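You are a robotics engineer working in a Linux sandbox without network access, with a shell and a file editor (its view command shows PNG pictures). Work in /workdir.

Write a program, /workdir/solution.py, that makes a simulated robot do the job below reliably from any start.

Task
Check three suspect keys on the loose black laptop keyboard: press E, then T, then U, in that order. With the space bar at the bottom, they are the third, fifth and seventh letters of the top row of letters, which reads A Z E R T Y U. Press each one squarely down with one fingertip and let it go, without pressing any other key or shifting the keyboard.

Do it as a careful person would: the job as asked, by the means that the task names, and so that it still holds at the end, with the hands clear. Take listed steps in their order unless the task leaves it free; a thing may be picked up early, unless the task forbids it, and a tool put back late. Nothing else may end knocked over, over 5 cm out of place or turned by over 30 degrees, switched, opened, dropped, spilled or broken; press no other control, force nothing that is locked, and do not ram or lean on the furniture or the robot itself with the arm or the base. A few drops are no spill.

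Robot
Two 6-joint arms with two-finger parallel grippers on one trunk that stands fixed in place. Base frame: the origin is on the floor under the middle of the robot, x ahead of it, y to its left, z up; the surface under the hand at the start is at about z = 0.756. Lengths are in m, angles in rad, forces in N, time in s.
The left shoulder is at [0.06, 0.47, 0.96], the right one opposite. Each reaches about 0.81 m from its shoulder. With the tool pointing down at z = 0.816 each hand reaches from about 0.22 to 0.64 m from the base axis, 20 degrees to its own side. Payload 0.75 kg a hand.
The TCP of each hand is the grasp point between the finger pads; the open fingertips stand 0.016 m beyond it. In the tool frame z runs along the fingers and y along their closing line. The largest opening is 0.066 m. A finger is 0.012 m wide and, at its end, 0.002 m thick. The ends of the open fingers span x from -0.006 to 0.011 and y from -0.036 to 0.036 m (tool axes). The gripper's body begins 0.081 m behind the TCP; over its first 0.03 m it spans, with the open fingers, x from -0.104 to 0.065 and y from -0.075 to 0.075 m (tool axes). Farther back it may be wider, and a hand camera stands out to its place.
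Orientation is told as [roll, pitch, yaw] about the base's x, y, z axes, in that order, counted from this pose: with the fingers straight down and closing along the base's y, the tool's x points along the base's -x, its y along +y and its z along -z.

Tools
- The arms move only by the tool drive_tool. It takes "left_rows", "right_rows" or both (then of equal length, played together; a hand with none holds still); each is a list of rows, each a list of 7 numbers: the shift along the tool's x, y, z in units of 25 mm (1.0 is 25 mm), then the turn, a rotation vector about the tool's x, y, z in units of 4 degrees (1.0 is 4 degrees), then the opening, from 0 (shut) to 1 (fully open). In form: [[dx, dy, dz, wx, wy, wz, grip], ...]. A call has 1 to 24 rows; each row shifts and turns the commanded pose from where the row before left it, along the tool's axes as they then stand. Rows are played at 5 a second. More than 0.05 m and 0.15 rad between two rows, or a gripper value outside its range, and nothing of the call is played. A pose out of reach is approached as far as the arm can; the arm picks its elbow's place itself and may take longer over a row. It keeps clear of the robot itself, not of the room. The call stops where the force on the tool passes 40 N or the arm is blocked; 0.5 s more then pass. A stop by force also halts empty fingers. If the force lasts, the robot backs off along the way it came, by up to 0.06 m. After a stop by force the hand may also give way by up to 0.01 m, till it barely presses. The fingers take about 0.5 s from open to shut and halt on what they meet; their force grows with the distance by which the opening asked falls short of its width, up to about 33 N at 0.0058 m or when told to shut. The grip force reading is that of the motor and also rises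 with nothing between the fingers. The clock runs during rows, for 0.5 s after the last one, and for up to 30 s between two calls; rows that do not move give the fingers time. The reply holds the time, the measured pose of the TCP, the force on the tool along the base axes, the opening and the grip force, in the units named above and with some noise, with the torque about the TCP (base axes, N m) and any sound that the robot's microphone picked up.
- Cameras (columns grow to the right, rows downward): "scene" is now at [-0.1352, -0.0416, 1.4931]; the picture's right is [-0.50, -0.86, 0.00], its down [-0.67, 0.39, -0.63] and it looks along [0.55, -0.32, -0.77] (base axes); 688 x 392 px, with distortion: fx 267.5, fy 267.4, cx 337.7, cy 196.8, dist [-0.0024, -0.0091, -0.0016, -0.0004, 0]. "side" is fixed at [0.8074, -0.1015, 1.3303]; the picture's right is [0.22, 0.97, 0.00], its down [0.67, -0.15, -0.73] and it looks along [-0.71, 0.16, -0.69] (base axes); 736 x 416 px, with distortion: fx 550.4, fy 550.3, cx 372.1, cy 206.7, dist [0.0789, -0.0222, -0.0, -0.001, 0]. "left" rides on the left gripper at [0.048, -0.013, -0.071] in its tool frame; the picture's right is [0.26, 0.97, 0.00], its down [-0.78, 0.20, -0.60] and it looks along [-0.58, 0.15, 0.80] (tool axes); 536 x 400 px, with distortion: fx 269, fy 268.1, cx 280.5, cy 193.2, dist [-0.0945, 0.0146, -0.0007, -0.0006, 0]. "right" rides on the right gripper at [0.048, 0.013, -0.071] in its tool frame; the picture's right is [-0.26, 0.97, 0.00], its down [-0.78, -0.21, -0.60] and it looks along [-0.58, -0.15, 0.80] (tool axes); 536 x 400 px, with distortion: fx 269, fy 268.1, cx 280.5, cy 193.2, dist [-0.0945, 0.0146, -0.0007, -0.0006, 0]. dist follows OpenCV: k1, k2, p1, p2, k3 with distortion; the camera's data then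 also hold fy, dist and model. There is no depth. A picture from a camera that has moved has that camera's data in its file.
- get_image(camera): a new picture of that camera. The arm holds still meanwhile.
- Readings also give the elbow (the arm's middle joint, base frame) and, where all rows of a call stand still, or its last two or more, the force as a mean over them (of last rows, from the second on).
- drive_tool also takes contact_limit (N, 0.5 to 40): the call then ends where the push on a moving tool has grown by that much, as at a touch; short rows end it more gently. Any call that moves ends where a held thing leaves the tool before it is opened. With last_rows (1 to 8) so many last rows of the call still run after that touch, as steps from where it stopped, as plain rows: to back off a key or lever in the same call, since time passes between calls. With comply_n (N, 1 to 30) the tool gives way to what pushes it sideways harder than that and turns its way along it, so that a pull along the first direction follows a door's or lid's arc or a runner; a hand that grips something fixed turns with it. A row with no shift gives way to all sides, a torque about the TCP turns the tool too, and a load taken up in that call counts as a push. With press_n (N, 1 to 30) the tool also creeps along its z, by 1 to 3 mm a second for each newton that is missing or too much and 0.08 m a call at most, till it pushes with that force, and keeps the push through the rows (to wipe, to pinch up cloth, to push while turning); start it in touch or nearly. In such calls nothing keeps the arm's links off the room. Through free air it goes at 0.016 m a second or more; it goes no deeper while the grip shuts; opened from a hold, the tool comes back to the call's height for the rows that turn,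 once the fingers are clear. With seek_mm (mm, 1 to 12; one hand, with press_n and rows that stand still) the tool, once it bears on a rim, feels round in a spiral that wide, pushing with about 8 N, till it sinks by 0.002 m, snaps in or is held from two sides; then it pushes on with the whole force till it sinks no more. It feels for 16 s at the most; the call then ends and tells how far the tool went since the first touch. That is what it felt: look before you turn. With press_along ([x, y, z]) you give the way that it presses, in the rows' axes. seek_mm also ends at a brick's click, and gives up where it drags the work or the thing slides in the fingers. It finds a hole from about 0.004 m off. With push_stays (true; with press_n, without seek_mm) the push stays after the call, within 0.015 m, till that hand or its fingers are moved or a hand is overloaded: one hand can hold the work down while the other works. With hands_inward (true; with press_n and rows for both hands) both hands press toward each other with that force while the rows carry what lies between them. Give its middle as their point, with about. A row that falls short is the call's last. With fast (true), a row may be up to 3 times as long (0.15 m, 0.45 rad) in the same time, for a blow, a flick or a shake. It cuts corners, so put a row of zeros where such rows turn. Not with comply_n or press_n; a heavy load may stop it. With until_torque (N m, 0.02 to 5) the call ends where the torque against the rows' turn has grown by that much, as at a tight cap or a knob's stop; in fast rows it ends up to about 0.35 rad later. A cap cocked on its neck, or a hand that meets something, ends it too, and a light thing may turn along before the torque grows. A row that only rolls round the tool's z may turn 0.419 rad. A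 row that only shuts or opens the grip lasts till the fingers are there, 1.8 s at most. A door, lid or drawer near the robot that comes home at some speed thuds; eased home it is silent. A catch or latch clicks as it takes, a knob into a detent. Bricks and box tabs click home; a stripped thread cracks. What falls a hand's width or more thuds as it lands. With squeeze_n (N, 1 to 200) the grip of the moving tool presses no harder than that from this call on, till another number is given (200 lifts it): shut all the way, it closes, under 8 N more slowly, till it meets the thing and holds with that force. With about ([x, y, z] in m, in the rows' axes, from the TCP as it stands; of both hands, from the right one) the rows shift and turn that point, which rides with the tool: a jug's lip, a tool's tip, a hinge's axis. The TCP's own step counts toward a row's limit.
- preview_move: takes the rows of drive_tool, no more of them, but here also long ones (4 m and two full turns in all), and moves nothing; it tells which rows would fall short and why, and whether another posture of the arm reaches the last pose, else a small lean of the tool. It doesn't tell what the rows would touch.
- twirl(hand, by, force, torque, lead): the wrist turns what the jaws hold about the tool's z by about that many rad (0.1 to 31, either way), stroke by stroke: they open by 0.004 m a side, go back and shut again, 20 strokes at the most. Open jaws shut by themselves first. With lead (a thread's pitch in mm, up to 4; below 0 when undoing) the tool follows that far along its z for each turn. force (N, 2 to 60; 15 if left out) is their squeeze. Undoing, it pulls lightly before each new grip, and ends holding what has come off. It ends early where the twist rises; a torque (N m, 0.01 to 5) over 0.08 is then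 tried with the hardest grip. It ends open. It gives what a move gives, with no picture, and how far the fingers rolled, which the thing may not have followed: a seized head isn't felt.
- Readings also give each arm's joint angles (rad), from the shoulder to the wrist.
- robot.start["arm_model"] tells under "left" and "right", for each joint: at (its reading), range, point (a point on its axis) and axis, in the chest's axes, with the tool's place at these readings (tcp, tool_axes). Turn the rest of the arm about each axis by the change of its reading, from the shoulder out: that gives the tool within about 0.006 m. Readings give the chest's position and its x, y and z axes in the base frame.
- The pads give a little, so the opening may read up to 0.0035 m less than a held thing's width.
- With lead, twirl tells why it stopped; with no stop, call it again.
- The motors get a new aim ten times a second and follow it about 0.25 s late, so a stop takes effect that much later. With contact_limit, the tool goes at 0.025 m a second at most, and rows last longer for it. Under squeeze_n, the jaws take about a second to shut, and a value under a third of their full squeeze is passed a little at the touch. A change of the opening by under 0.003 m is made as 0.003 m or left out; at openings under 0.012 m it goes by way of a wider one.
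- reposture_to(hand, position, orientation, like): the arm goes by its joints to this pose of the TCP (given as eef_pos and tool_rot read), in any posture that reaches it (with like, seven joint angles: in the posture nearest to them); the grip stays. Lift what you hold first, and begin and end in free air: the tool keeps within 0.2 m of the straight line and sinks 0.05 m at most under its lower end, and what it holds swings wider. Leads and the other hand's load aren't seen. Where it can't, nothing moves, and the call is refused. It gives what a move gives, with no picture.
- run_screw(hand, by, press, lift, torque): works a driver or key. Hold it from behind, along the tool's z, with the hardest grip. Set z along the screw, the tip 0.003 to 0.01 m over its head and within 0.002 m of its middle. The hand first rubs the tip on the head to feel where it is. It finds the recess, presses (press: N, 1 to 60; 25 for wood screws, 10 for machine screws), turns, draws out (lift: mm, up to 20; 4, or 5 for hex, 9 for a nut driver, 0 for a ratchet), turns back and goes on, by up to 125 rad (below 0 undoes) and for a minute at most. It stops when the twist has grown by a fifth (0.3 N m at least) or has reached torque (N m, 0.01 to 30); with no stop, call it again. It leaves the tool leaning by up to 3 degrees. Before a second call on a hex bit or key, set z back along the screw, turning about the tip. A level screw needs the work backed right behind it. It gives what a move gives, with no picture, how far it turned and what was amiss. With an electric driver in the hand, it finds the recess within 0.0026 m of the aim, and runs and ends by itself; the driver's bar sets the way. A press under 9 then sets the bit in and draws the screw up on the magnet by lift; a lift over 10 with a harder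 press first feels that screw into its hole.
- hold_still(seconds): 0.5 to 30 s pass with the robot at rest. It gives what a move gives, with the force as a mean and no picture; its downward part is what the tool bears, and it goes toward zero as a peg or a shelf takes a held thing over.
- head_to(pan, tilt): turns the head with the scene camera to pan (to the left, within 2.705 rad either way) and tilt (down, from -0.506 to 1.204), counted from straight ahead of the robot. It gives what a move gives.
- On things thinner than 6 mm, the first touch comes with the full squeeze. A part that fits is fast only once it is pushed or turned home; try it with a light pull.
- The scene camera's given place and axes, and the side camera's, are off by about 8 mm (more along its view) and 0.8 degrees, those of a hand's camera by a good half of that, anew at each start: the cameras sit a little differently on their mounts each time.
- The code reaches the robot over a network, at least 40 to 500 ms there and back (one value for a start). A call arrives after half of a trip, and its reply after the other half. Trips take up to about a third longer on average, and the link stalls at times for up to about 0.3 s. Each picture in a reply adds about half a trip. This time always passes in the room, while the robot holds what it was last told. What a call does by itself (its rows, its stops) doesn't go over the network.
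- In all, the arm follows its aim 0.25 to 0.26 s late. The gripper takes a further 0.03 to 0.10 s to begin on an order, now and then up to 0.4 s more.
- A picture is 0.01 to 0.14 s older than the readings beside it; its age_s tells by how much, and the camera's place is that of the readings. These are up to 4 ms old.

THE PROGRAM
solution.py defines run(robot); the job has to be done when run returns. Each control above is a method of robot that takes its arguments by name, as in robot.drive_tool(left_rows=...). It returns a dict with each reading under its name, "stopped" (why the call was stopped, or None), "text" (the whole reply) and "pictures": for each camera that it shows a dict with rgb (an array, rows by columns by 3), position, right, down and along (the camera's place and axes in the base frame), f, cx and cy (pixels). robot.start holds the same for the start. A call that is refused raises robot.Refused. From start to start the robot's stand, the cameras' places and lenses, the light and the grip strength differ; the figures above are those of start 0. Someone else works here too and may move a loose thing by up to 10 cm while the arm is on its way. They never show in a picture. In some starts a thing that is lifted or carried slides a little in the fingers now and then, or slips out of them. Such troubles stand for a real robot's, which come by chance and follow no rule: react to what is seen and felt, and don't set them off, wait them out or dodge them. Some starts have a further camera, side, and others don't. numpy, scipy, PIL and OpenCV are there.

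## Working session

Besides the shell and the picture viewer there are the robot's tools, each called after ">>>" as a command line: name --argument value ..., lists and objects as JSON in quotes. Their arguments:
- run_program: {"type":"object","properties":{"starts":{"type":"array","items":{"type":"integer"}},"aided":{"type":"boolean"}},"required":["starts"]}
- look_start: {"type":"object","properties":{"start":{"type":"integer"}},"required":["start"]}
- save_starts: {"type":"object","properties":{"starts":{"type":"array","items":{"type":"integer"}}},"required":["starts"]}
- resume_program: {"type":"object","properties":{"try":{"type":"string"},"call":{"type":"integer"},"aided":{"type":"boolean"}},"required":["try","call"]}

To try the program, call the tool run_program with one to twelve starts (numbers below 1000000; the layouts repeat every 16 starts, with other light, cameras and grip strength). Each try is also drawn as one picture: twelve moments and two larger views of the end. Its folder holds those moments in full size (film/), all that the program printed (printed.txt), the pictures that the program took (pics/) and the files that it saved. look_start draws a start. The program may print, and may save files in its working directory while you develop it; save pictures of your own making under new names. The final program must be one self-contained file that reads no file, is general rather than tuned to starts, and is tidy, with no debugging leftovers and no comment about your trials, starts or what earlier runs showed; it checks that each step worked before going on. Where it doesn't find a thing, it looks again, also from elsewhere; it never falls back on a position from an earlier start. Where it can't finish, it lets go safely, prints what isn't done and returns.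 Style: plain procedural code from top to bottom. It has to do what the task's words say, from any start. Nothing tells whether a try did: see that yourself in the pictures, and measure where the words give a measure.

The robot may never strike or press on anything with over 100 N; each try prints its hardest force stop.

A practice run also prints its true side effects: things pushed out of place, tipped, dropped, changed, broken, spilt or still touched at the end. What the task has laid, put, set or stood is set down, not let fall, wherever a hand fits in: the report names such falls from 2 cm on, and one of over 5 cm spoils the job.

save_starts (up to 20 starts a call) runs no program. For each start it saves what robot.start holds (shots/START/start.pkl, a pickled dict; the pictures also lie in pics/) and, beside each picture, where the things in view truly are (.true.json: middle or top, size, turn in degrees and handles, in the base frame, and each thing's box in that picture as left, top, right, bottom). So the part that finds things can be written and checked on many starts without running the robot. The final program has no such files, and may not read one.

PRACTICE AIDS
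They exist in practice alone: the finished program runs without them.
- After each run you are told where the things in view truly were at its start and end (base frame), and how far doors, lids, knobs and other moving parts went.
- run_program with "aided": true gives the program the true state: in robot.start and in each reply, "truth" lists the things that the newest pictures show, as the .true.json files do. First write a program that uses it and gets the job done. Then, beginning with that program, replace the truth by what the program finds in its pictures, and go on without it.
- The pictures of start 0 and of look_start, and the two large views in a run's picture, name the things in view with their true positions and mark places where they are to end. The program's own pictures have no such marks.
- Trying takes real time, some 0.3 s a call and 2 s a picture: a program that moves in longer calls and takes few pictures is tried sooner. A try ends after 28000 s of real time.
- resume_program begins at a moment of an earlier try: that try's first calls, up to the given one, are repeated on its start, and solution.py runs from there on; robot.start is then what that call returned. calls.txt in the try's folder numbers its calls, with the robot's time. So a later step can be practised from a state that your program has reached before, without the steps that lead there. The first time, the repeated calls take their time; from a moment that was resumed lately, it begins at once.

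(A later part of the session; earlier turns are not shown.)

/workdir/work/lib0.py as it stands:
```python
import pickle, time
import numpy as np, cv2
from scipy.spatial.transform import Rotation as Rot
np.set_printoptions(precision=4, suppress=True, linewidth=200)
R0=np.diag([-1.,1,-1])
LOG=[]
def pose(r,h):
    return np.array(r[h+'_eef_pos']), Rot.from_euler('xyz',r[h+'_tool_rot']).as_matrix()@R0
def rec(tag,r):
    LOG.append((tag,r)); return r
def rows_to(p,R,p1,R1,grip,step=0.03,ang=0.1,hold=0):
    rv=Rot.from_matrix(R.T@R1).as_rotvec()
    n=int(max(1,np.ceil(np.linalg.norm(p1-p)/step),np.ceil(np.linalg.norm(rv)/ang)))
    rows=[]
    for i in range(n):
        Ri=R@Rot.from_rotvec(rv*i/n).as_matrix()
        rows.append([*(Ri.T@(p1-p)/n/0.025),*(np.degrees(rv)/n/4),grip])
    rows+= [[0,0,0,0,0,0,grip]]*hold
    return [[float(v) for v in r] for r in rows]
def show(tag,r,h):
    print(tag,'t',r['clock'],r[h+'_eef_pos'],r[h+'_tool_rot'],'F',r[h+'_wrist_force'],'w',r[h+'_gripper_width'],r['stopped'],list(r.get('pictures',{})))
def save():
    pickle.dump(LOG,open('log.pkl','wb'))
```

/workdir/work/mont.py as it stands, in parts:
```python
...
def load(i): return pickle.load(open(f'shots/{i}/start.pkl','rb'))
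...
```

```bash
cd /workdir; ls runs/002_start0 runs/002_start0/pics; head -60 runs/002_start0/printed.txt | cut -c1-400; head -5 runs/002_start0/calls.txt | cut -c1-200
```

```text
runs/002_start0:
calls.txt
film
film.png
pics
printed.txt
solution.py

runs/002_start0/pics:
000_left.json
000_left.png
000_right.json
000_right.png
000_scene.json
000_scene.png
000_side.json
000_side.png
047_left.json
047_left.png
start t 0.0 [0.3927, 0.1418, 0.9332] [0.007, 0.007, 0.0] F [-0.8, -0.1, -0.4] w 0.066 None ['scene', 'right', 'left', 'side']
zero t 0.8 [0.393, 0.1414, 0.9332] [0.007, 0.007, 0.0] F [6.3, -7.1, 3.9] w 0.066 None []
clock: 0.8
left_eef_pos: [0.393, 0.1414, 0.9332]
left_tool_rot: [0.007, 0.007, 0.0]
left_wrist_force: [6.3, -7.1, 3.9]
left_mean force: [5.35, -5.7, 2.53]
left_moment: [0.38, 0.24, -0.02]
left_gripper_width: 0.066
left_finger_force: 0.1
left_joint angles: [0.778, 0.429, 0.0, 1.395, 0.0, 1.326, 0.777]
left_elbow: [0.1881, 0.344, 1.2079]
right_eef_pos: [0.33, -0.1277, 1.0187]
right_tool_rot: [-0.014, 0.007, 0.0]
right_wrist_force: [-4.4, -4.4, -4.8]
right_mean force: [-3.43, -3.95, -3.56]
right_moment: [0.3, -0.36, 0.03]
right_gripper_width: 0.066
right_finger_force: 0.0
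right_joint angles: [0.904, 0.276, 0.0, 1.34, -0.003, 1.539, 0.902]
right_elbow: [0.1462, -0.3611, 1.232]
left joints allow a turn about the tool's z of: [3.84, -2.269]
chest position: [0.0001, 0.0001, 0.9601]
chest axes: [[1.0, 0.0, 0.0], [0.0, 1.0, 0.0], [0.0, 0.0, 1.0]]
head pan, tilt: [-0.525, 0.885]
dict_keys(['stopped', 'text', 'clock', 'left_eef_pos', 'left_tool_rot', 'left_wrist_force', 'left_mean force', 'left_moment', 'left_gripper_width', 'left_finger_force', 'left_joint angles', 'left_elbow', 'right_eef_pos', 'right_tool_rot', 'right_wrist_force', 'right_mean force', 'right_moment', 'right_gripper_width', 'right_finger_force', 'right_joint angles', 'right_elbow', "left joints allow a t
zero t 1.8 [0.393, 0.1414, 0.9332] [0.007, 0.007, 0.0] F [5.8, -7.2, 4.4] w 0.066 None []
zero t 2.7 [0.393, 0.1414, 0.9332] [0.007, 0.007, 0.0] F [6.7, -5.3, 3.4] w 0.066 None []
zero t 3.6 [0.393, 0.1414, 0.9332] [0.007, 0.007, 0.0] F [5.8, -6.5, 3.3] w 0.066 None []
down2 t 4.6 [0.3934, 0.1408, 0.933] [0.003, 0.003, 0.0] F [6.3, -6.1, 3.6] w 0.066 None []
down2 t 5.5 [0.393, 0.1409, 0.9312] [0.003, 0.003, 0.0] F [6.5, -5.7, 4.7] w 0.066 None []
down2 t 6.4 [0.3932, 0.1409, 0.9293] [0.002, 0.002, 0.0] F [5.1, -6.0, 3.4] w 0.066 None []
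down2 t 7.3 [0.3933, 0.1409, 0.9286] [0.0, 0.0, 0.0] F [4.7, -4.2, 4.3] w 0.066 None []
down2 t 8.2 [0.3934, 0.141, 0.9274] [0.0, 0.0, 0.0] F [4.3, -4.0, 4.2] w 0.066 None []
down2 t 9.2 [0.3932, 0.1413, 0.9263] [-0.002, -0.002, 0.0] F [3.9, -3.5, 4.2] w 0.066 None []
up2 t 10.1 [0.3932, 0.1413, 0.9262] [-0.002, -0.002, 0.0] F [0.9, -2.9, 1.4] w 0.066 None []
up2 t 11.0 [0.3928, 0.1417, 0.9262] [0.0, 0.0, 0.0] F [-2.7, 2.1, -1.2] w 0.066 None []
up2 t 11.9 [0.392, 0.1426, 0.9265] [0.005, 0.005, 0.0] F [-8.9, 8.3, -4.2] w 0.066 None []
up2 t 12.9 [0.3917, 0.1429, 0.9265] [0.007, 0.007, 0.0] F [-8.4, 7.3, -4.5] w 0.066 None []
up2 t 13.8 [0.3919, 0.1425, 0.9285] [0.007, 0.007, 0.0] F [-7.1, 5.5, -4.9] w 0.066 None []
up2 t 14.8 [0.3916, 0.1432, 0.9292] [0.01, 0.011, 0.0] F [-7.2, 6.7, -5.9] w 0.066 None []
y+2 t 15.7 [0.3922, 0.1431, 0.9303] [0.01, 0.011, 0.0] F [4.8, -4.7, 0.3] w 0.066 None []
y+2 t 16.6 [0.3929, 0.1442, 0.9302] [0.01, 0.011, 0.0] F [9.2, -9.3, 1.7] w 0.066 None []
y+2 t 17.6 [0.3924, 0.1472, 0.9277] [0.016, 0.018, 0.0] F [10.9, -11.4, 1.7] w 0.066 None []
y+2 t 18.5 [0.3921, 0.1495, 0.9251] [0.021, 0.021, 0.0] F [12.8, -12.2, 0.6] w 0.066 None []
y+2 t 19.4 [0.3923, 0.1516, 0.9233] [0.022, 0.024, 0.0] F [13.3, -14.4, 0.4] w 0.066 None []
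y+2 t 20.3 [0.3927, 0.1534, 0.923] [0.022, 0.024, 0.0] F [14.9, -14.7, -0.4] w 0.066 None []
y-2 t 21.2 [0.3927, 0.1535, 0.923] [0.022, 0.024, 0.0] F [2.6, -1.5, -5.7] w 0.066 None []
y-2 t 22.1 [0.3926, 0.152, 0.9239] [0.021, 0.023, -0.002] F [-2.4, 2.6, -6.3] w 0.066 None []
y-2 t 23.1 [0.3928, 0.1499, 0.9258] [0.017, 0.017, -0.002] F [-4.0, 5.2, -6.4] w 0.066 None []
y-2 t 24.0 [0.3924, 0.1486, 0.9264] [0.015, 0.016, -0.002] F [-4.5, 5.6, -5.6] w 0.066 None []
y-2 t 24.9 [0.393, 0.1463, 0.9292] [0.012, 0.012, -0.002] F [-6.1, 7.8, -5.6] w 0.066 None []
y-2 t 25.8 [0.3931, 0.1442, 0.9315] [0.009, 0.009, -0.002] F [-8.4, 8.0, -6.2] w 0.066 None []
x+2 t 26.7 [0.3918, 0.1429, 0.9317] [0.009, 0.009, -0.002] F [-4.0, 5.9, -3.4] w 0.066 None []
x+2 t 27.6 [0.3908, 0.142, 0.9316] [0.009, 0.009, -0.002] F [9.1, -8.4, 2.2] w 0.066 None []
x+2 t 28.6 [0.3891, 0.141, 0.9311] [0.01, 0.01, -0.002] F [9.9, -7.7, 2.3] w 0.066 None []
x+2 t 29.6 [0.3866, 0.1423, 0.9282] [0.017, 0.017, -0.002] F [12.4, -11.3, 0.9] w 0.066 None []
x+2 t 30.5 [0.3842, 0.1424, 0.9262] [0.021, 0.021, -0.002] F [13.2, -13.3, 1.2] w 0.066 None []
x+2 t 31.4 [0.3822, 0.1423, 0.9241] [0.024, 0.025, -0.002] F [14.5, -13.8, 0.3] w 0.066 None []
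x-2 t 32.3 [0.3821, 0.1422, 0.924] [0.024, 0.025, -0.002] F [9.0, -9.0, -1.7] w 0.066 None []
1 0.8 s drive_tool
2 1.8 s drive_tool
3 2.7 s drive_tool
4 3.6 s drive_tool
5 4.6 s drive_tool
```

```bash
cd /workdir; cat work/lib0.py > solution.py; cat >> solution.py <<'E'
def run(robot):
    st=rec('start',robot.start)
    T={t['name']:np.array(t['centre']) for t in st['truth'] } if isinstance(st['truth'],list) else st['truth']
    cmd={h:pose(st,h) for h in ('left','right')}
    def go(h,p,R,grip,tag,hold=1,**k):
        rows=rows_to(*cmd[h],np.array(p),R,grip,hold=hold)
        for i in range(0,len(rows),24):
            r=robot.drive_tool(**{h+'_rows':rows[i:i+24]},**k)
        cmd[h]=(np.array(p),R); r['cmd']=(h,*cmd[h]); rec(tag,r); show(tag,r,h); return r
    def pic(h,tag):
        return rec(tag,robot.get_image(camera=h))
    def ori(yaw,pitch=0,roll=0):
        return Rot.from_euler('z',yaw,degrees=True).as_matrix()@Rot.from_euler('xy',[roll,pitch],degrees=True).as_matrix()@R0
    h='left'
    for y in (0.12,0.08,0.04):
        for x in (0.42,0.45):
            go(h,[x,y,0.81],ori(0,-3,-3),1,'tpl'); pic(h,'tplpic')
    go(h,[0.43,0.12,0.82],ori(0,12,0),1,'tpl'); pic(h,'tplpic')
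    go(h,[0.42,0.10,0.86],ori(0,12,0),1,'tpl'); pic(h,'tplpic')
    for g in (0.66,0.45,0.3,0.15,0):
        go(h,[0.42,0.10,0.86],ori(0,12,0),g,'grip',hold=3); pic(h,'grippic')
    go(h,[0.36,0.25,0.95],ori(0),1,'away')
    h='right'
    for y in (-0.18,-0.14,-0.1,-0.06,-0.02):
        for x in (0.42,0.45):
            go(h,[x,y,0.81],ori(0,-5,5),1,'tpl'); pic(h,'tplpic')
    go(h,[0.42,-0.1,0.86],ori(0,12,0),1,'tpl'); pic(h,'tplpic')
    go(h,[0.40,-0.06,0.92],ori(0,12,0),1,'tpl'); pic(h,'tplpic')
    for g in (0.66,0.45,0.3,0.15,0):
        go(h,[0.40,-0.06,0.92],ori(0,12,0),g,'grip',hold=3); pic(h,'grippic')
    save()
E
```

```text
(no output)
```

>>> run_program --starts '[6]' --aided true

```text
start 6: the program ran to its end; ended at 45 s after 61 calls; force stops 0; side effects: none; picture: runs/003_start6/film.png
truly, at the start (base frame, m): e key middle [0.426, 0.036, 0.756], slid to -0.0 (shut 0.0, open 0.002); t key middle [0.428, -0.001, 0.756], slid to -0.0 (shut 0.0, open 0.002); u key middle [0.431, -0.038, 0.756], slid to -0.0 (shut 0.0, open 0.002); home row sixteenth key middle [0.423, -0.215, 0.756], slid to -0.0 (shut 0.0, open 0.002); lower row sixteenth key middle [0.404, -0.216, 0.756], slid to -0.0 (shut 0.0, open 0.002); home row fifteenth key middle [0.422, -0.197, 0.756], slid to -0.0 (shut 0.0, open 0.002); lower row fifteenth key middle [0.403, -0.198, 0.756], slid to -0.0 (shut 0.0, open 0.002); upper row seventeenth key middle [0.442, -0.214, 0.756], slid to -0.0 (shut 0.0, open 0.002); upper row eighteenth key middle [0.434, -0.233, 0.756], slid to -0.0 (shut 0.0, open 0.002); bottom row thirteenth key middle [0.385, -0.218, 0.756], slid to -0.0 (shut 0.0, open 0.002); lower row seventeenth key middle [0.396, -0.235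, 0.756], slid to -0.0 (shut 0.0, open 0.002); upper row sixteenth key middle [0.441, -0.195, 0.756], slid to -0.0 (shut 0.0, open 0.002); home row fourteenth key middle [0.421, -0.178, 0.756], slid to -0.0 (shut 0.0, open 0.002); lower row fourteenth key middle [0.402, -0.179, 0.756], slid to -0.0 (shut 0.0, open 0.002); bottom row twelfth key middle [0.384, -0.19, 0.756], slid to -0.0 (shut 0.0, open 0.002); upper row fifteenth key middle [0.44, -0.177, 0.756], slid to -0.0 (shut 0.0, open 0.002)
truly, at the end (base frame, m): e key middle [0.426, 0.036, 0.756], slid to -0.0 (shut 0.0, open 0.002); t key middle [0.428, -0.001, 0.756], slid to -0.0 (shut 0.0, open 0.002); u key middle [0.431, -0.038, 0.756], slid to -0.0 (shut 0.0, open 0.002); lower row tenth key middle [0.395, -0.073, 0.756], slid to -0.0 (shut 0.0, open 0.002); lower row ninth key middle [0.394, -0.054, 0.756], slid to -0.0 (shut 0.0, open 0.002); k key middle [0.413, -0.062, 0.756], slid to -0.0 (shut 0.0, open 0.002); l key middle [0.414, -0.081, 0.756], slid to -0.0 (shut 0.0, open 0.002); j key middle [0.412, -0.044, 0.756], slid to -0.0 (shut 0.0, open 0.002); bottom row sixth key middle [0.376, -0.069, 0.756], slid to -0.0 (shut 0.0, open 0.002); lower row eleventh key middle [0.396, -0.091, 0.756], slid to -0.0 (shut 0.0, open 0.002); n key middle [0.393, -0.036, 0.756], slid to -0.0 (shut 0.0, open 0.002); i key middle [0.432, -0.057, 0.756], slid to -0.0 (shut 0.0, open 0.002); o key middle [0.433, -0.075, 0.756], slid to -0.0 (shut 0.0, open 0.002); bottom row seventh key middle [0.377, -0.088, 0.756], slid to -0.0 (shut 0.0, open 0.002); laptop keyboard middle [0.418, -0.067, 0.753], turned -86.0 degrees; m key middle [0.416, -0.099, 0.756], slid to -0.0 (shut 0.0, open 0.002)
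truly, parts that move: e key slides from 0 (shut) to 2 (open) mm: -0 at the start, -0 to -0 on the way, -0 at the end; t key slides from 0 (shut) to 2 (open) mm: -0 at the start, -0 to -0 on the way, -0 at the end; u key slides from 0 (shut) to 2 (open) mm: -0 at the start, -0 to -0 on the way, -0 at the end; home row sixteenth key slides from 0 (shut) to 2 (open) mm: -0 at the start, -0 to -0 on the way, -0 at the end; lower row sixteenth key slides from 0 (shut) to 2 (open) mm: -0 at the start, -0 to -0 on the way, -0 at the end; home row fifteenth key slides from 0 (shut) to 2 (open) mm: -0 at the start, -0 to -0 on the way, -0 at the end; lower row fifteenth key slides from 0 (shut) to 2 (open) mm: -0 at the start, -0 to -0 on the way, -0 at the end; upper row seventeenth key slides from 0 (shut) to 2 (open) mm: -0 at the start, -0 to -0 on the way, -0 at the end
66 None []
tpl t 8.3 [0.4498, 0.0397, 0.8127] [-0.052, -0.059, 0.002] F [-19.7, 20.6, -0.3] w 0.066 None []
tpl t 9.7 [0.4296, 0.1187, 0.8069] [0.014, 0.222, 0.003] F [17.3, -16.1, -6.6] w 0.066 None []
tpl t 10.9 [0.4197, 0.1035, 0.8418] [0.026, 0.234, 0.005] F [-3.1, 4.6, -8.3] w 0.066 None []
grip t 12.6 [0.4187, 0.1032, 0.8419] [0.024, 0.238, 0.007] F [-2.5, 2.0, -8.3] w 0.0439 None []
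grip t 14.0 [0.4188, 0.1027, 0.8423] [0.028, 0.234, 0.007] F [-4.4, 3.3, -9.0] w 0.03 None []
grip t 15.6 [0.4192, 0.1017, 0.8437] [0.024, 0.234, 0.007] F [-5.3, 5.7, -8.3] w 0.02 None []
grip t 17.2 [0.4189, 0.102, 0.844] [0.026, 0.236, 0.009] F [-5.2, 4.9, -7.6] w 0.01 None []
grip t 18.9 [0.4197, 0.1014, 0.8454] [0.021, 0.228, 0.009] F [16.2, -14.2, -3.3] w 0.0 None []
away t 21.1 [0.3596, 0.249, 0.9464] [0.007, 0.014, 0.0] F [12.6, -10.3, 1.4] w 0.0658 None []
tpl t 23.1 [0.4235, -0.1789, 0.8183] [0.094, -0.101, -0.003] F [3.0, 1.6, 4.4] w 0.066 None []
tpl t 24.3 [0.4483, -0.1799, 0.8151] [0.092, -0.094, -0.002] F [-13.5, -9.0, 2.1] w 0.066 None []
tpl t 25.5 [0.4209, -0.142, 0.8149] [0.092, -0.094, 0.0] F [-11.7, -11.9, 1.7] w 0.066 None []
tpl t 26.7 [0.4493, -0.1403, 0.8155] [0.09, -0.096, 0.0] F [-12.9, -11.2, 1.4] w 0.066 None []
tpl t 27.9 [0.4204, -0.1021, 0.813] [0.09, -0.094, 0.0] F [-10.3, -12.2, 1.0] w 0.066 None []
tpl t 29.1 [0.4494, -0.1, 0.8137] [0.089, -0.096, 0.0] F [-14.9, -13.3, 1.6] w 0.066 None []
tpl t 30.4 [0.4222, -0.0618, 0.8131] [0.091, -0.094, 0.0] F [-13.2, -16.1, 0.8] w 0.066 None []
tpl t 31.6 [0.4503, -0.0608, 0.8122] [0.089, -0.096, -0.002] F [-15.0, -15.9, 1.5] w 0.066 None []
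tpl t 32.8 [0.4205, -0.0225, 0.8135] [0.089, -0.094, 0.0] F [-14.7, -19.0, 1.0] w 0.066 None []
tpl t 34.2 [0.4498, -0.0211, 0.8137] [0.087, -0.096, 0.0] F [-18.6, -19.8, 1.2] w 0.066 None []
tpl t 35.8 [0.4186, -0.1016, 0.8455] [-0.024, 0.223, -0.003] F [8.0, 7.8, -5.5] w 0.066 None []
tpl t 37.2 [0.4018, -0.0637, 0.9179] [-0.008, 0.208, 0.002] F [-14.1, -16.0, -5.0] w 0.066 None []
grip t 38.9 [0.4011, -0.0629, 0.9183] [-0.007, 0.211, 0.002] F [-6.7, -6.7, -1.5] w 0.0439 None []
grip t 40.5 [0.401, -0.0622, 0.9199] [-0.007, 0.206, 0.001] F [-15.5, -19.0, -5.3] w 0.03 None []
grip t 41.9 [0.4007, -0.0615, 0.9188] [-0.004, 0.208, 0.002] F [10.7, 11.7, 5.3] w 0.02 None []
grip t 43.5 [0.4012, -0.0619, 0.919] [-0.007, 0.206, 0.002] F [-9.4, -9.6, -2.9] w 0.01 None []
grip t 45.1 [0.401, -0.0622, 0.9208] [-0.007, 0.206, 0.002] F [-17.4, -18.2, -5.0] w 0.0 None []
```

```bash
cd /workdir; ls runs/003_start6; head -9 runs/003_start6/printed.txt; python3 -c "
import pickle,cv2,numpy as np
L=pickle.load(open('runs/003_start6/log.pkl','rb'))
P=[list(r['pictures'].values())[0]['rgb'][:,:,::-1] for t,r in L if t.endswith('pic')]
print(len(P))
sel=[0,5,6,9,10,12,14,23,24]
cv2.imwrite('work/c.png',np.vstack([np.hstack([P[i] for i in sel[k*3:k*3+3]]) for k in range(3)]))
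T={}
for t,r in L:
    for x in r.get('truth',[]): T[x['name']]=x
print(len(T)); print(T['laptop keyboard'])
"
```

```text
calls.txt
film
film.png
log.pkl
pics
printed.txt
solution.py
tpl t 2.2 [0.4199, 0.1204, 0.8143] [-0.054, -0.058, 0.0] F [-6.0, 5.9, 3.8] w 0.066 None []
tpl t 3.4 [0.4489, 0.1195, 0.8122] [-0.056, -0.059, 0.0] F [-16.1, 14.1, 1.3] w 0.066 None []
tpl t 4.6 [0.4205, 0.0821, 0.8118] [-0.056, -0.057, 0.002] F [-15.5, 16.3, 1.0] w 0.066 None []
tpl t 5.8 [0.449, 0.0805, 0.8141] [-0.054, -0.059, 0.002] F [-16.5, 16.5, 0.3] w 0.066 None []
tpl t 7.1 [0.4216, 0.0416, 0.8127] [-0.054, -0.059, 0.002] F [-16.7, 19.1, 0.6] w 0.066 None []
tpl t 8.3 [0.4498, 0.0397, 0.8127] [-0.052, -0.059, 0.002] F [-19.7, 20.6, -0.3] w 0.066 None []
tpl t 9.7 [0.4296, 0.1187, 0.8069] [0.014, 0.222, 0.003] F [17.3, -16.1, -6.6] w 0.066 None []
tpl t 10.9 [0.4197, 0.1035, 0.8418] [0.026, 0.234, 0.005] F [-3.1, 4.6, -8.3] w 0.066 None []
grip t 12.6 [0.4187, 0.1032, 0.8419] [0.024, 0.238, 0.007] F [-2.5, 2.0, -8.3] w 0.0439 None []
30
92
{'name': 'laptop keyboard', 'centre': [0.418, -0.067, 0.753], 'size': [0.356, 0.109, 0.003], 'yaw': -86.0, 'tilt': 0, 'foot_top_z': [0.752, 0.755]}
```

View /workdir/work/c.png

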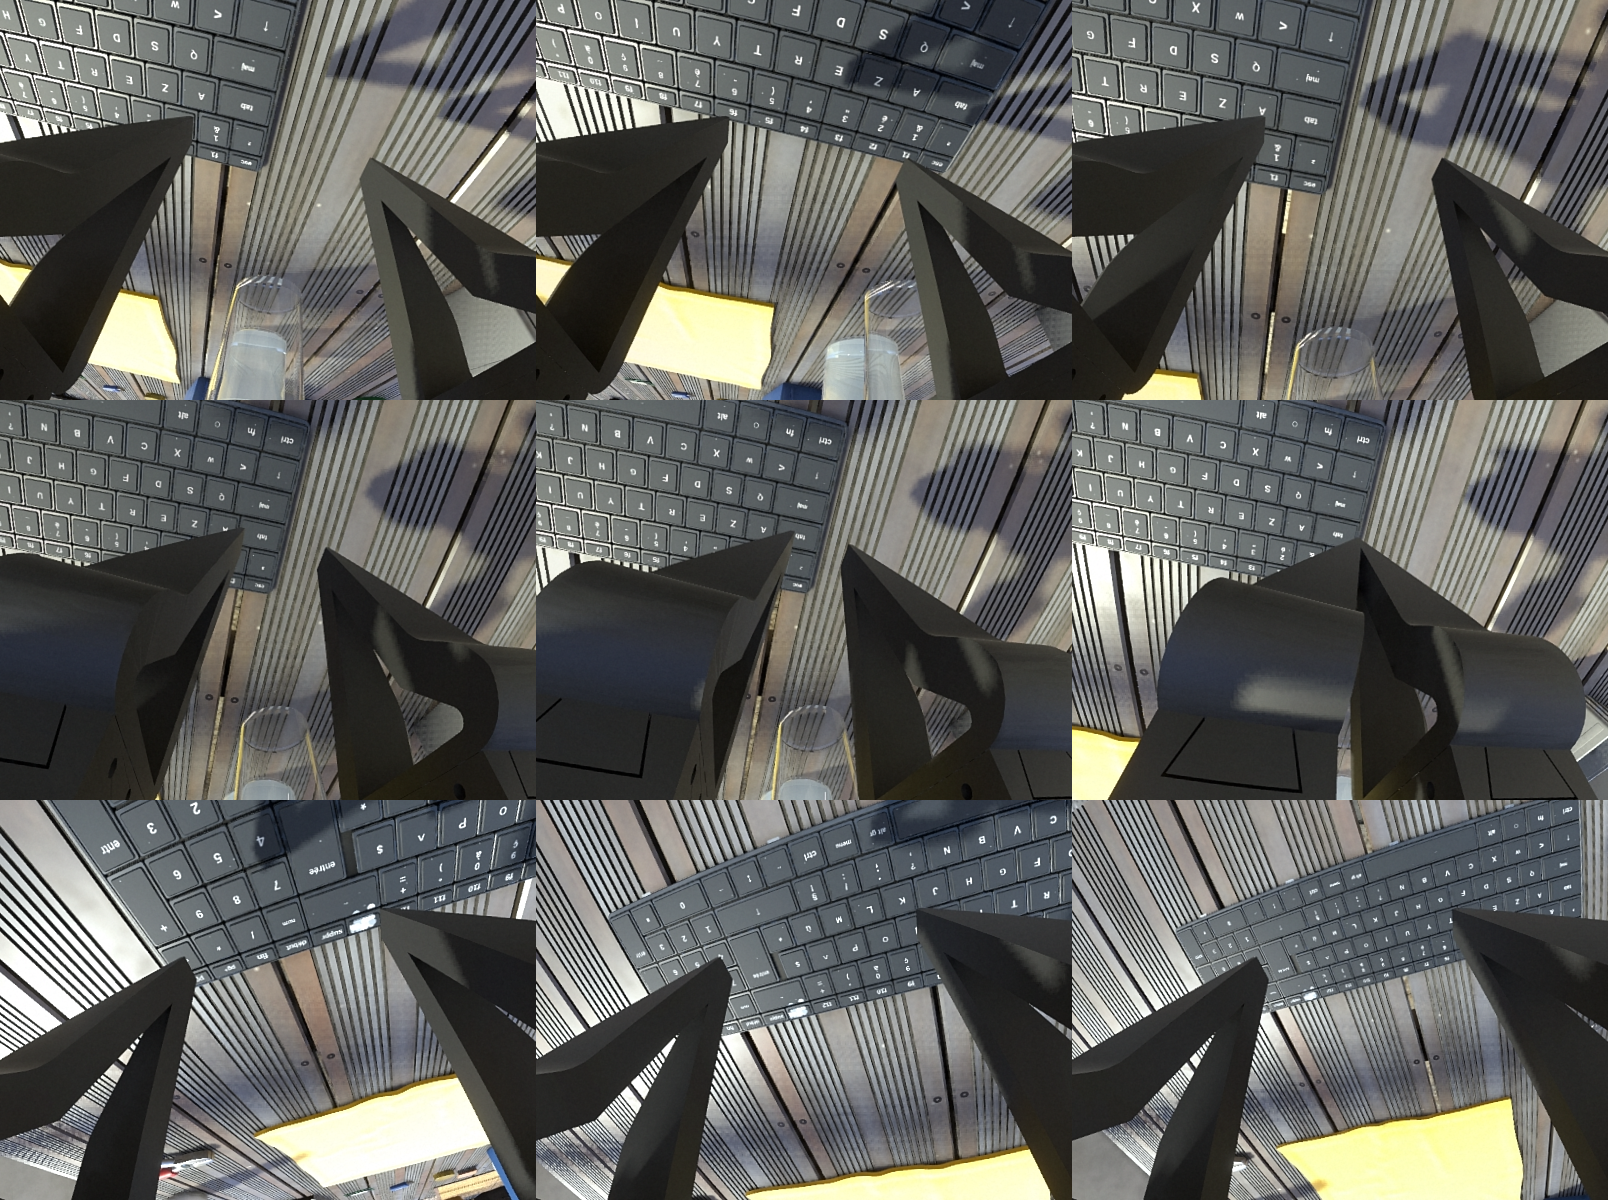

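```bash
cd /workdir; cat > work/keys.py <<'E'
import pickle,json,glob,numpy as np
from scipy.optimize import least_squares
np.set_printoptions(precision=2,suppress=True,linewidth=200)
sets=[]
for i in range(16):
    T={}
    for f in glob.glob(f'shots/{i}/pics/*.true.json'):
        for t in json.load(open(f))['things']:
            if t['name'].endswith(' key'): T[t['name']]=np.array(t['centre'][:2])*1000
    sets.append(T)
L=pickle.load(open('runs/003_start6/log.pkl','rb'))
for t,r in L:
    for x in r.get('truth',[]):
        if x['name'].endswith(' key'): sets[6][x['name']]=np.array(x['centre'][:2])*1000
names=sorted({n for T in sets for n in T})
idx={n:i for i,n in enumerate(names)}
def rot(a): return np.array([[np.cos(a),-np.sin(a)],[np.sin(a),np.cos(a)]])
x0=[];K=np.zeros((len(names),2))
for T in sets:
    d=T['u key']-T['e key'];a=np.arctan2(d[1],d[0]);x0+=[*T['e key'],a]
    for n in T: K[idx[n]]=rot(a).T@(T[n]-T['e key'])
def res(x):
    P=x[:48].reshape(16,3);K=x[48:].reshape(-1,2);r=[]
    for T,p in zip(sets,P):
        for n in T: r+=list(rot(p[2])@K[idx[n]]+p[:2]-T[n])
    r+=list(K[idx['e key']]*10)
    for c in 'tuiopazry':
        if c+' key' in idx: r.append(K[idx[c+' key'],1]*3)
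    return np.array(r)
s=least_squares(res,np.r_[x0,K.ravel()])
K=s.x[48:].reshape(-1,2);P=s.x[:48].reshape(16,3)
print('rms',np.sqrt(np.mean(s.fun**2)))
for T,p in zip(sets,P):
    A=np.array([rot(p[2])@K[idx[n]] for n in T]);B=np.array([T[n] for n in T]);A-=A.mean(0);B-=B.mean(0)
    print('%.4f'%((A*B).sum()/(A*A).sum()),end=' ')
print()
o=sorted(names,key=lambda n:(round(K[idx[n],1]/9),K[idx[n],0]))
print('; '.join(f"{n[:-4].replace(' row ','.')} {K[idx[n],0]:.1f},{K[idx[n],1]:.1f}" for n in o))
pickle.dump(({n:K[idx[n]] for n in names},P),open('work/keys.pkl','wb'))
E
python3 work/keys.py
```

```text
rms 0.22582296106207686
0.9976 1.0000 1.0002 1.0004 0.9996 1.0003 0.9998 1.0001 1.0007 0.9997 1.0013 1.0030 0.9999 0.9991 0.9986 1.0017 
bottom.first -63.0,-57.1; bottom.second -42.5,-57.0; bottom.third -24.2,-56.9; bottom.fourth -5.2,-56.7; space 48.1,-56.5; bottom.sixth 101.9,-56.8; bottom.seventh 120.7,-56.4; bottom.eighth 139.2,-56.5; bottom.ninth 157.7,-56.5; bottom.tenth 176.2,-56.5; bottom.eleventh 194.7,-56.5; bottom.twelfth 222.7,-56.6; bottom.thirteenth 250.5,-56.5; lower.seventeenth 269.1,-47.1; lower.first -62.5,-38.0; lower.second -41.7,-38.1; w -23.4,-38.0; x -4.8,-38.0; c 14.0,-37.8; v 32.7,-38.1; b 51.0,-38.3; n 69.8,-37.3; lower.ninth 88.0,-37.8; lower.tenth 107.1,-37.8; lower.eleventh 125.2,-37.8; lower.twelfth 143.9,-37.8; lower.thirteenth 178.6,-37.5; lower.fourteenth 213.4,-37.8; lower.fifteenth 231.8,-37.4; lower.sixteenth 250.4,-37.7; home.first -58.3,-19.2; q -32.3,-18.9; s -14.2,-19.1; d 4.8,-19.3; f 22.9,-19.4; g 41.9,-18.6; h 60.0,-18.8; j 79.0,-19.0; k 97.0,-19.1; l 116.0,-19.3; m 134.1,-18.5; home.twelfth 153.2,-18.7; home.thirteenth 171.7,-19.0; home.fourteenth 213.2,-18.7; home.fifteenth 231.9,-18.9; home.sixteenth 250.6,-18.9; enter 192.9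,-9.3; upper.eighteenth 269.0,-9.0; upper.first -60.3,-0.5; a -37.3,-0.0; z -19.0,0.0; e -0.0,0.0; r 18.1,-0.0; t 37.1,0.0; y 55.1,-0.0; u 74.1,0.0; i 93.2,0.0; o 111.3,0.0; p 130.3,-0.0; upper.twelfth 148.3,-0.3; upper.thirteenth 167.4,0.4; upper.fifteenth 213.5,0.5; upper.sixteenth 231.5,0.4; upper.seventeenth 250.6,0.2; number.first -65.1,18.3; number.second -46.6,19.1; number.third -27.8,18.9; number.fourth -9.8,18.7; number.fifth 9.2,18.5; number.sixth 28.3,18.3; number.seventh 46.3,19.2; number.eighth 65.4,19.0; number.ninth 83.4,18.8; number.tenth 102.4,18.6; number.eleventh 120.5,18.5; number.twelfth 139.5,19.3; number.thirteenth 157.6,19.1; number.fourteenth 185.6,19.3; number.fifteenth 213.6,18.6; number.sixteenth 231.7,19.4; number.seventeenth 250.8,19.2; escape -65.0,33.2; function.second -46.0,33.0; function.third -27.9,33.9; function.fourth -8.8,33.7; function.fifth 9.2,33.5; function.sixth 28.2,33.3; function.seventh 46.2,33.2; function.eighth 65.3,34.0; function.ninth 83.4,33.8; function.tenth 102.4,33.6; function.eleventh 120.4,33.5; function.twelfth 139.4,33.3; function.thirteenth 157.5,34.1; function.fourteenth 176.5,33.9; function.fifteenth 194.6,33.8; function.sixteenth 213.6,33.6; function.seventeenth 231.6,33.4
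```

```bash
cd /workdir; python3 -c "
import pickle,cv2,numpy as np
L=pickle.load(open('runs/003_start6/log.pkl','rb'))
P=[list(r['pictures'].values())[0]['rgb'][:,:,::-1] for t,r in L if t.endswith('pic')]
def crop(im,x,y):
    c=im[y-15:y+55,x-35:x+35].astype(np.float32)/255
    c=(c**0.6*255).astype(np.uint8)
    return cv2.resize(c,None,fx=5,fy=5,interpolation=cv2.INTER_CUBIC)
s3=cv2.imread('shots/3/pics/000_left.png');s7=cv2.imread('shots/7/pics/000_left.png')
a=[crop(s7,200,122),crop(s7,370,166),crop(P[9],240,128),crop(P[9],326,148)]
b=[crop(P[10],255,132),crop(P[11],272,136),crop(P[12],288,138),crop(P[8],345,150)]
cv2.imwrite('work/c.png',np.vstack([np.hstack(a),np.hstack(b)]))
"
```

```text
(no output)
```

View /workdir/work/c.png

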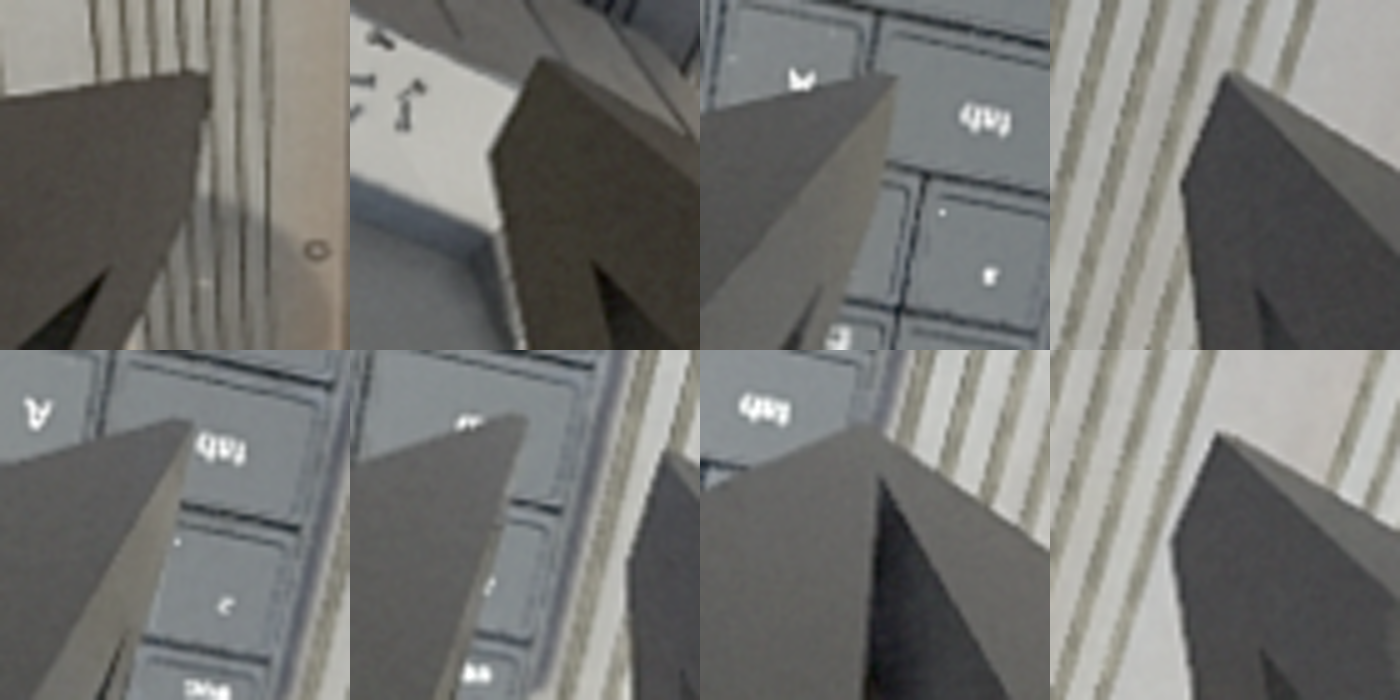

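```bash
cd /workdir; cat > work/fing.py <<'E'
import pickle,sys,cv2,numpy as np
sys.path.insert(0,'work')
from lib0 import *
from scipy.optimize import least_squares
from scipy.ndimage import map_coordinates
def KD(p): return np.array([[p['f'],0,p['cx']],[0,p['fy'],p['cy']],[0,0,1.]]),np.array(p['dist'],float)
def camR(p): return np.array([p['right'],p['down'],p['along']],float).T
def mount(s,h):
    p,R=pose(s,h);c=s['pictures'][h]
    return R.T@(np.array(c['position'])-p)*1000,R.T@camR(c)
def proj(P,pic,c,Rc):
    Q=(P-c)@Rc; x=Q[...,0]/Q[...,2];y=Q[...,1]/Q[...,2];k1,k2,p1,p2,k3=pic['dist'];r2=x*x+y*y
    g=1+k1*r2+k2*r2*r2
    return np.stack([(x*g+2*p1*x*y+p2*(r2+2*x*x))*pic['f']+pic['cx'],(y*g+p1*(r2+2*y*y)+2*p2*x*y)*pic['fy']+pic['cy']],-1)
if __name__=='__main__':
    for i in range(5):
        s=pickle.load(open(f'shots/{i}/start.pkl','rb'))
        for h in ('left','right'):
            c,R=mount(s,h);print(i,h,c,R.T.ravel(),s['pictures'][h]['cx'],s['pictures'][h]['dist'])
    s=pickle.load(open(f'shots/6/start.pkl','rb'));pic=s['pictures']['left'];c,Rc=mount(s,'left')
    # manual corners of start 6 (left camera): (opening, side, pixel)
    A=[(66,-1,(193,120)),(66,1,(371,158)),(30,-1,(244,128)),(30,1,(326,147.5)),(20,-1,(258,131.5)),(0,1,(288,137)),(43.9,1,(343.5,152))]
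    B=[(66,1,(361,178)),(30,1,(317,169)),(43.9,1,(334,173)),(10,1,(292,163))]
    for nm,S in (('A',A),('B',B)):
        f=lambda x:np.concatenate([proj(x+[0,sd*w/2,0],pic,c,Rc)-np.array(px) for w,sd,px in S])
        r=least_squares(f,[0,0,16.]);print(nm,r.x,r.fun)
E
python3 work/fing.py
```

```text
0 left [ 47.9951 -12.3057 -70.6536] [ 0.2557  0.9667 -0.0005 -0.7763  0.2049 -0.596  -0.5761  0.1528  0.803 ] 280.5 [-0.0945  0.0146 -0.0007 -0.0006  0.    ]
0 right [ 47.728   12.5724 -71.0317] [-0.2569  0.9665 -0.0005 -0.7758 -0.2065 -0.5963 -0.5764 -0.1527  0.8028] 280.5 [-0.0945  0.0146 -0.0007 -0.0006  0.    ]
1 left [ 47.9537 -12.3    -70.6646] [ 0.2566  0.9665  0.0025 -0.7753  0.2074 -0.5966 -0.5771  0.1511  0.8025] 280.5 [-0.0945  0.0146 -0.0007 -0.0006  0.    ]
1 right [ 47.9965  12.6789 -70.9366] [-0.2558  0.9667  0.0019 -0.776  -0.2041 -0.5966 -0.5764 -0.1543  0.8025] 280.5 [-0.0945  0.0146 -0.0007 -0.0006  0.    ]
2 left [ 48.1682 -12.7891 -70.696 ] [ 0.2568  0.9664 -0.001  -0.7746  0.2052 -0.5983 -0.578   0.1544  0.8014] 280.5 [-0.0945  0.0146 -0.0007 -0.0006  0.    ]
2 right [ 47.7972  12.6617 -70.984 ] [-0.2561  0.9667 -0.0016 -0.7747 -0.2062 -0.5977 -0.5781 -0.1518  0.8017] 280.5 [-0.0945  0.0146 -0.0007 -0.0006  0.    ]
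3 left [ 47.9863 -12.3398 -70.9863] [ 0.2568  0.9665 -0.0003 -0.7759  0.2059 -0.5964 -0.5763  0.1533  0.8027] 280.5 [-0.0945  0.0146 -0.0007 -0.0006  0.    ]
3 right [ 47.969   12.9448 -70.9264] [-0.2563  0.9666  0.0019 -0.7755 -0.2045 -0.5973 -0.577  -0.1545  0.802 ] 280.5 [-0.0945  0.0146 -0.0007 -0.0006  0.    ]
4 left [ 47.7813 -12.5589 -70.6416] [ 0.2563  0.9666 -0.0004 -0.776   0.2055 -0.5963 -0.5762  0.1533  0.8028] 280.5 [-0.0945  0.0146 -0.0007 -0.0006  0.    ]
4 right [ 47.9096  12.5504 -70.8802] [-0.2571  0.9664 -0.0003 -0.7757 -0.2066 -0.5964 -0.5763 -0.1533  0.8027] 280.5 [-0.0945  0.0146 -0.0007 -0.0006  0.    ]
A [ 8.4621  0.2272 17.352 ] [ 0.1664 -3.7484 -0.5285  1.2762  0.8642  0.3052 -0.0136  0.5327  0.8947  0.1461 -1.6077  1.2797  0.0749  0.4418]
B [-0.0286 -0.3381 16.0653] [-0.4367  0.8612  0.2366 -0.315   0.3424 -0.3169 -0.154  -0.2027]
```

```bash
cd /workdir; cat > work/fing2.py <<'E'
import sys; sys.path.insert(0,'work')
from fing import *
from scipy.sparse import lil_matrix
sets=[]
for i in range(16):
    s=pickle.load(open(f'shots/{i}/start.pkl','rb'))
    for h in ('left','right'): sets.append(dict(h=h,i=i,pics=[(s['pictures'][h],66.)]))
L=pickle.load(open('runs/003_start6/log.pkl','rb'))
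for t,r in L:
    if t.endswith('pic'):
        h=list(r['pictures'])[0]; w=last[h+'_gripper_width']*1000
        if w>15: sets[12+(h=='right')]['pics'].append((r['pictures'][h],w))
    else: last=r
M={h:[mount(pickle.load(open(f'shots/{i}/start.pkl','rb')),h) for i in range(16)] for h in ('left','right')}
M={h:(np.mean([m[0] for m in M[h]],0),Rot.from_matrix([m[1] for m in M[h]]).mean().as_matrix()) for h in M}
print(M)
def segs(m,w):
    xa,xb,t,k1,k2,k3,y0=m; out=[]
    for s in (-1,1):
        f=lambda x,y,z:np.array([x,s*(w/2+y0+y),z])
        out+=[(f(xa+k2*30,t+k3*30,-14),f(xa+k2*1,t+k3*1,15),s,24),(f(xa-1,0,16),f(xb+1,0,16),s,8),(f(xb+k1*1,0,15),f(xb+k1*25,0,-9),s,24)]
    return out
def samples(m,w,pic,c,Rc):
    P=[];N=[]
    for a,b,s,n in segs(m,w):
        q=proj(a+(b-a)*np.linspace(0,1,n)[:,None],pic,c,Rc);d=np.gradient(q,axis=0);d/=np.linalg.norm(d,axis=1)[:,None]
        P.append(q);N.append(-s*np.c_[d[:,1],-d[:,0]])
    return np.vstack(P),np.vstack(N)
def grey(p): return cv2.GaussianBlur(np.log(p['rgb'].astype(np.float32).mean(2)+15),(0,0),0.7)
for S in sets: S['g']=[grey(p) for p,w in S['pics']]
def samp(g,P): return map_coordinates(g,[P[...,1],P[...,0]],order=1,mode='nearest')
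m=np.array([5,-4,0.7,-0.02,0.35,0.35,0.])
# line directions from hand-read points of start 6, left
c,Rc=M['left'];pic=sets[12]['pics'][0][0]
def dist_to(q,px):
    d=np.linalg.norm(q-px,axis=1);return d.min()
def f0(x):
    mm=np.r_[5,-4,0.7,x[:3],0];cc=c+x[3:]
    r=[]
    for w,k,px in [(66,0,(80,134)),(66,0,(188,117)),(66,3,(470,220)),(66,3,(372,158)),(66,2,(150,232)),(66,5,(380,260)),(66,4,(365,170)),(66,2,(190,142))]:
        a,b,s,n=segs(mm,w)[k];q=proj(a+(b-a)*np.linspace(-.5,1.8,2000)[:,None],pic,cc,Rc);r.append(dist_to(q,np.array(px)))
    return np.r_[r,(x[3:]-[-3.5,0,-1])*0.5]
r=least_squares(f0,[-0.02,0.35,0.35,-3.5,0,-1],diff_step=0.01);print(r.x,r.fun);m[3:6]=r.x[:3]
def camof(S,x): c,Rc=M[S['h']];return c+x[:3],Rc@Rot.from_rotvec(np.radians(x[3:])).as_matrix()
for S in sets:
    best=(-1e9,None);pic,w=S['pics'][0];g=S['g'][0]
    for dx in np.arange(-12,12.1,.7):
        for dy in np.arange(-9,9.1,.7):
            for dz in np.arange(-10,10.1,2):
                if dx*dx+dy*dy+dz*dz>170: continue
                pass
    G=np.stack(np.meshgrid(np.arange(-12,12.1,.6),np.arange(-9,9.1,.6),np.arange(-10,10.1,1),indexing='ij'),-1).reshape(-1,3)
    c,Rc=M[S['h']];_,N=samples(m,w,pic,c,Rc)
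    X=np.vstack([a+(b-a)*np.linspace(0,1,n)[:,None] for a,b,s,n in segs(m,w)])
    q=proj(X[None]-G[:,None],pic,c,Rc)
    sc=np.clip(samp(g,q+2*N)-samp(g,q-2*N),-.4,.4).mean(1)
    S['x']=np.r_[G[sc.argmax()],0,0,0];S['sc']=sc.max()
for it in range(5):
    obs=[];rng=[5,4,3,2,2][it];ts=np.arange(-rng,rng+.01,.25)
    for S in sets:
        o=[]
        for (pic,w),g in zip(S['pics'],S['g']):
            P,N=samples(m,w,pic,*camof(S,S['x']))
            q=P[:,None]+ts[None,:,None]*N[:,None];gl=np.exp(g)
            e=samp(gl,q+.7*N[:,None])-samp(gl,q-.7*N[:,None]);k=e.argmax(1)
            ok=(e.max(1)>6)&(k>0)&(k<len(ts)-1)
            o.append((q[np.arange(len(k)),k],N,ok/np.sqrt(min(len(S['pics']),4))))
        obs.append(o)
    def res(x):
        r=[]
        for j,(S,o) in enumerate(zip(sets,obs)):
            xs=x[7+6*j:13+6*j]
            for (pic,w),(Q,N,ok) in zip(S['pics'],o):
                P,_=samples(x[:7],w,pic,*camof(S,xs));r.append(((P-Q)*N).sum(1)*ok)
            r.append(xs[:3]/30);r.append(xs[3:]/1.0)
        return np.concatenate(r)
    r=least_squares(res,np.r_[m,np.concatenate([S['x'] for S in sets])],loss='soft_l1',f_scale=.4,max_nfev=15)
    m=r.x[:7]
    for j,S in enumerate(sets): S['x']=r.x[7+6*j:13+6*j]
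    print(m,np.median(abs(r.fun[r.fun!=0])),flush=True)
X=np.array([S['x'] for S in sets]);print(np.c_[X,[S['sc'] for S in sets]].round(2)[:14]);print(X.mean(0),X.std(0))
pickle.dump((m,M,X),open('work/fing.pkl','wb'))
ims=[]
for S,k in [(sets[0],0),(sets[5],0),(sets[12],10),(sets[14],0)]:
    pic,w=S['pics'][k];im=cv2.resize(pic['rgb'][:,:,::-1],None,fx=2,fy=2,interpolation=cv2.INTER_CUBIC)
    for p in samples(m,w,pic,*camof(S,S['x']))[0]: cv2.circle(im,tuple(np.round(p*2+.5).astype(int)),1,(0,0,255),-1)
    ims.append(im[160:600,150:1000])
cv2.imwrite('work/c.png',np.vstack([np.hstack(ims[:2]),np.hstack(ims[2:])]))
E
time python3 work/fing2.py
```

```text
{'left': (array([ 47.9654, -12.4082, -70.8137]), array([[ 0.2559, -0.7757, -0.5768],
       [ 0.9667,  0.2052,  0.1529],
       [-0.0002, -0.5967,  0.8024]])), 'right': (array([ 47.8869,  12.6976, -70.8328]), array([[-0.2561, -0.7756, -0.577 ],
       [ 0.9666, -0.2054, -0.153 ],
       [ 0.0001, -0.5969,  0.8023]]))}
[-0.1807  0.1852  0.3834 -3.8625 -0.4525 -1.5012] [ 0.1135  0.9764  0.0804  0.7926  0.286   0.1765  0.4504  0.7076 -0.1812 -0.2263 -0.2506]
[ 4.4442 -5.8366  0.5231 -0.1804  0.2341  0.3308  0.5281] 0.21503224344285973
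[ 7.3771 -2.8572  1.6707 -0.1646  0.2522  0.2764  0.7854] 0.1785463013978002
[ 7.4051 -2.816   1.6714 -0.1654  0.2497  0.2799  0.779 ] 0.15048310024105424
[ 7.4668 -2.7649  1.6311 -0.167   0.249   0.2807  0.784 ] 0.1426736908979369
[ 7.4424 -2.8533  1.5141 -0.1663  0.2489  0.281   0.8264] 0.12937659682664435
[[ -1.31   3.    11.05   1.06  -1.58  -0.37   0.18]
 [ -3.77  -5.82   7.22  -0.24  -0.46   0.13   0.24]
 [ -0.96   3.28   0.11   0.69  -1.58  -0.07   0.33]
 [  2.44  -3.84  -4.69   0.27   1.48   0.19   0.38]
 [  3.45   2.94   9.08  -7.12   0.05  -0.91   0.24]
 [ -1.37  -1.79   3.41  -0.42   0.8    0.58   0.25]
 [ -1.82   4.38  -1.27  -0.58  -1.9   -0.16   0.37]
 [ -1.71  -3.7   -1.94  -0.18   1.58   0.3    0.37]
 [ -1.25   1.88   7.14   0.4   -1.98  -1.17   0.33]
 [ -1.89  -6.99   8.49   0.16   1.8   -0.58   0.31]
 [  3.36   3.84  -5.46   0.32  -1.58  -0.62   0.37]
 [  6.93   1.23 -11.42   0.63   2.33   0.97   0.39]
 [  0.39   2.12  -5.19   0.12  -1.35   0.39   0.33]
 [ -4.15  -4.87   3.22  -0.17   1.66   0.3    0.34]]
[ 0.0671 -0.1209 -1.133  -0.0242 -0.0712  0.0069] [3.5744 3.5872 6.7178 1.3604 1.616  0.6455]
real	2m58.137s
user	3m5.246s
sys	0m2.313s
```

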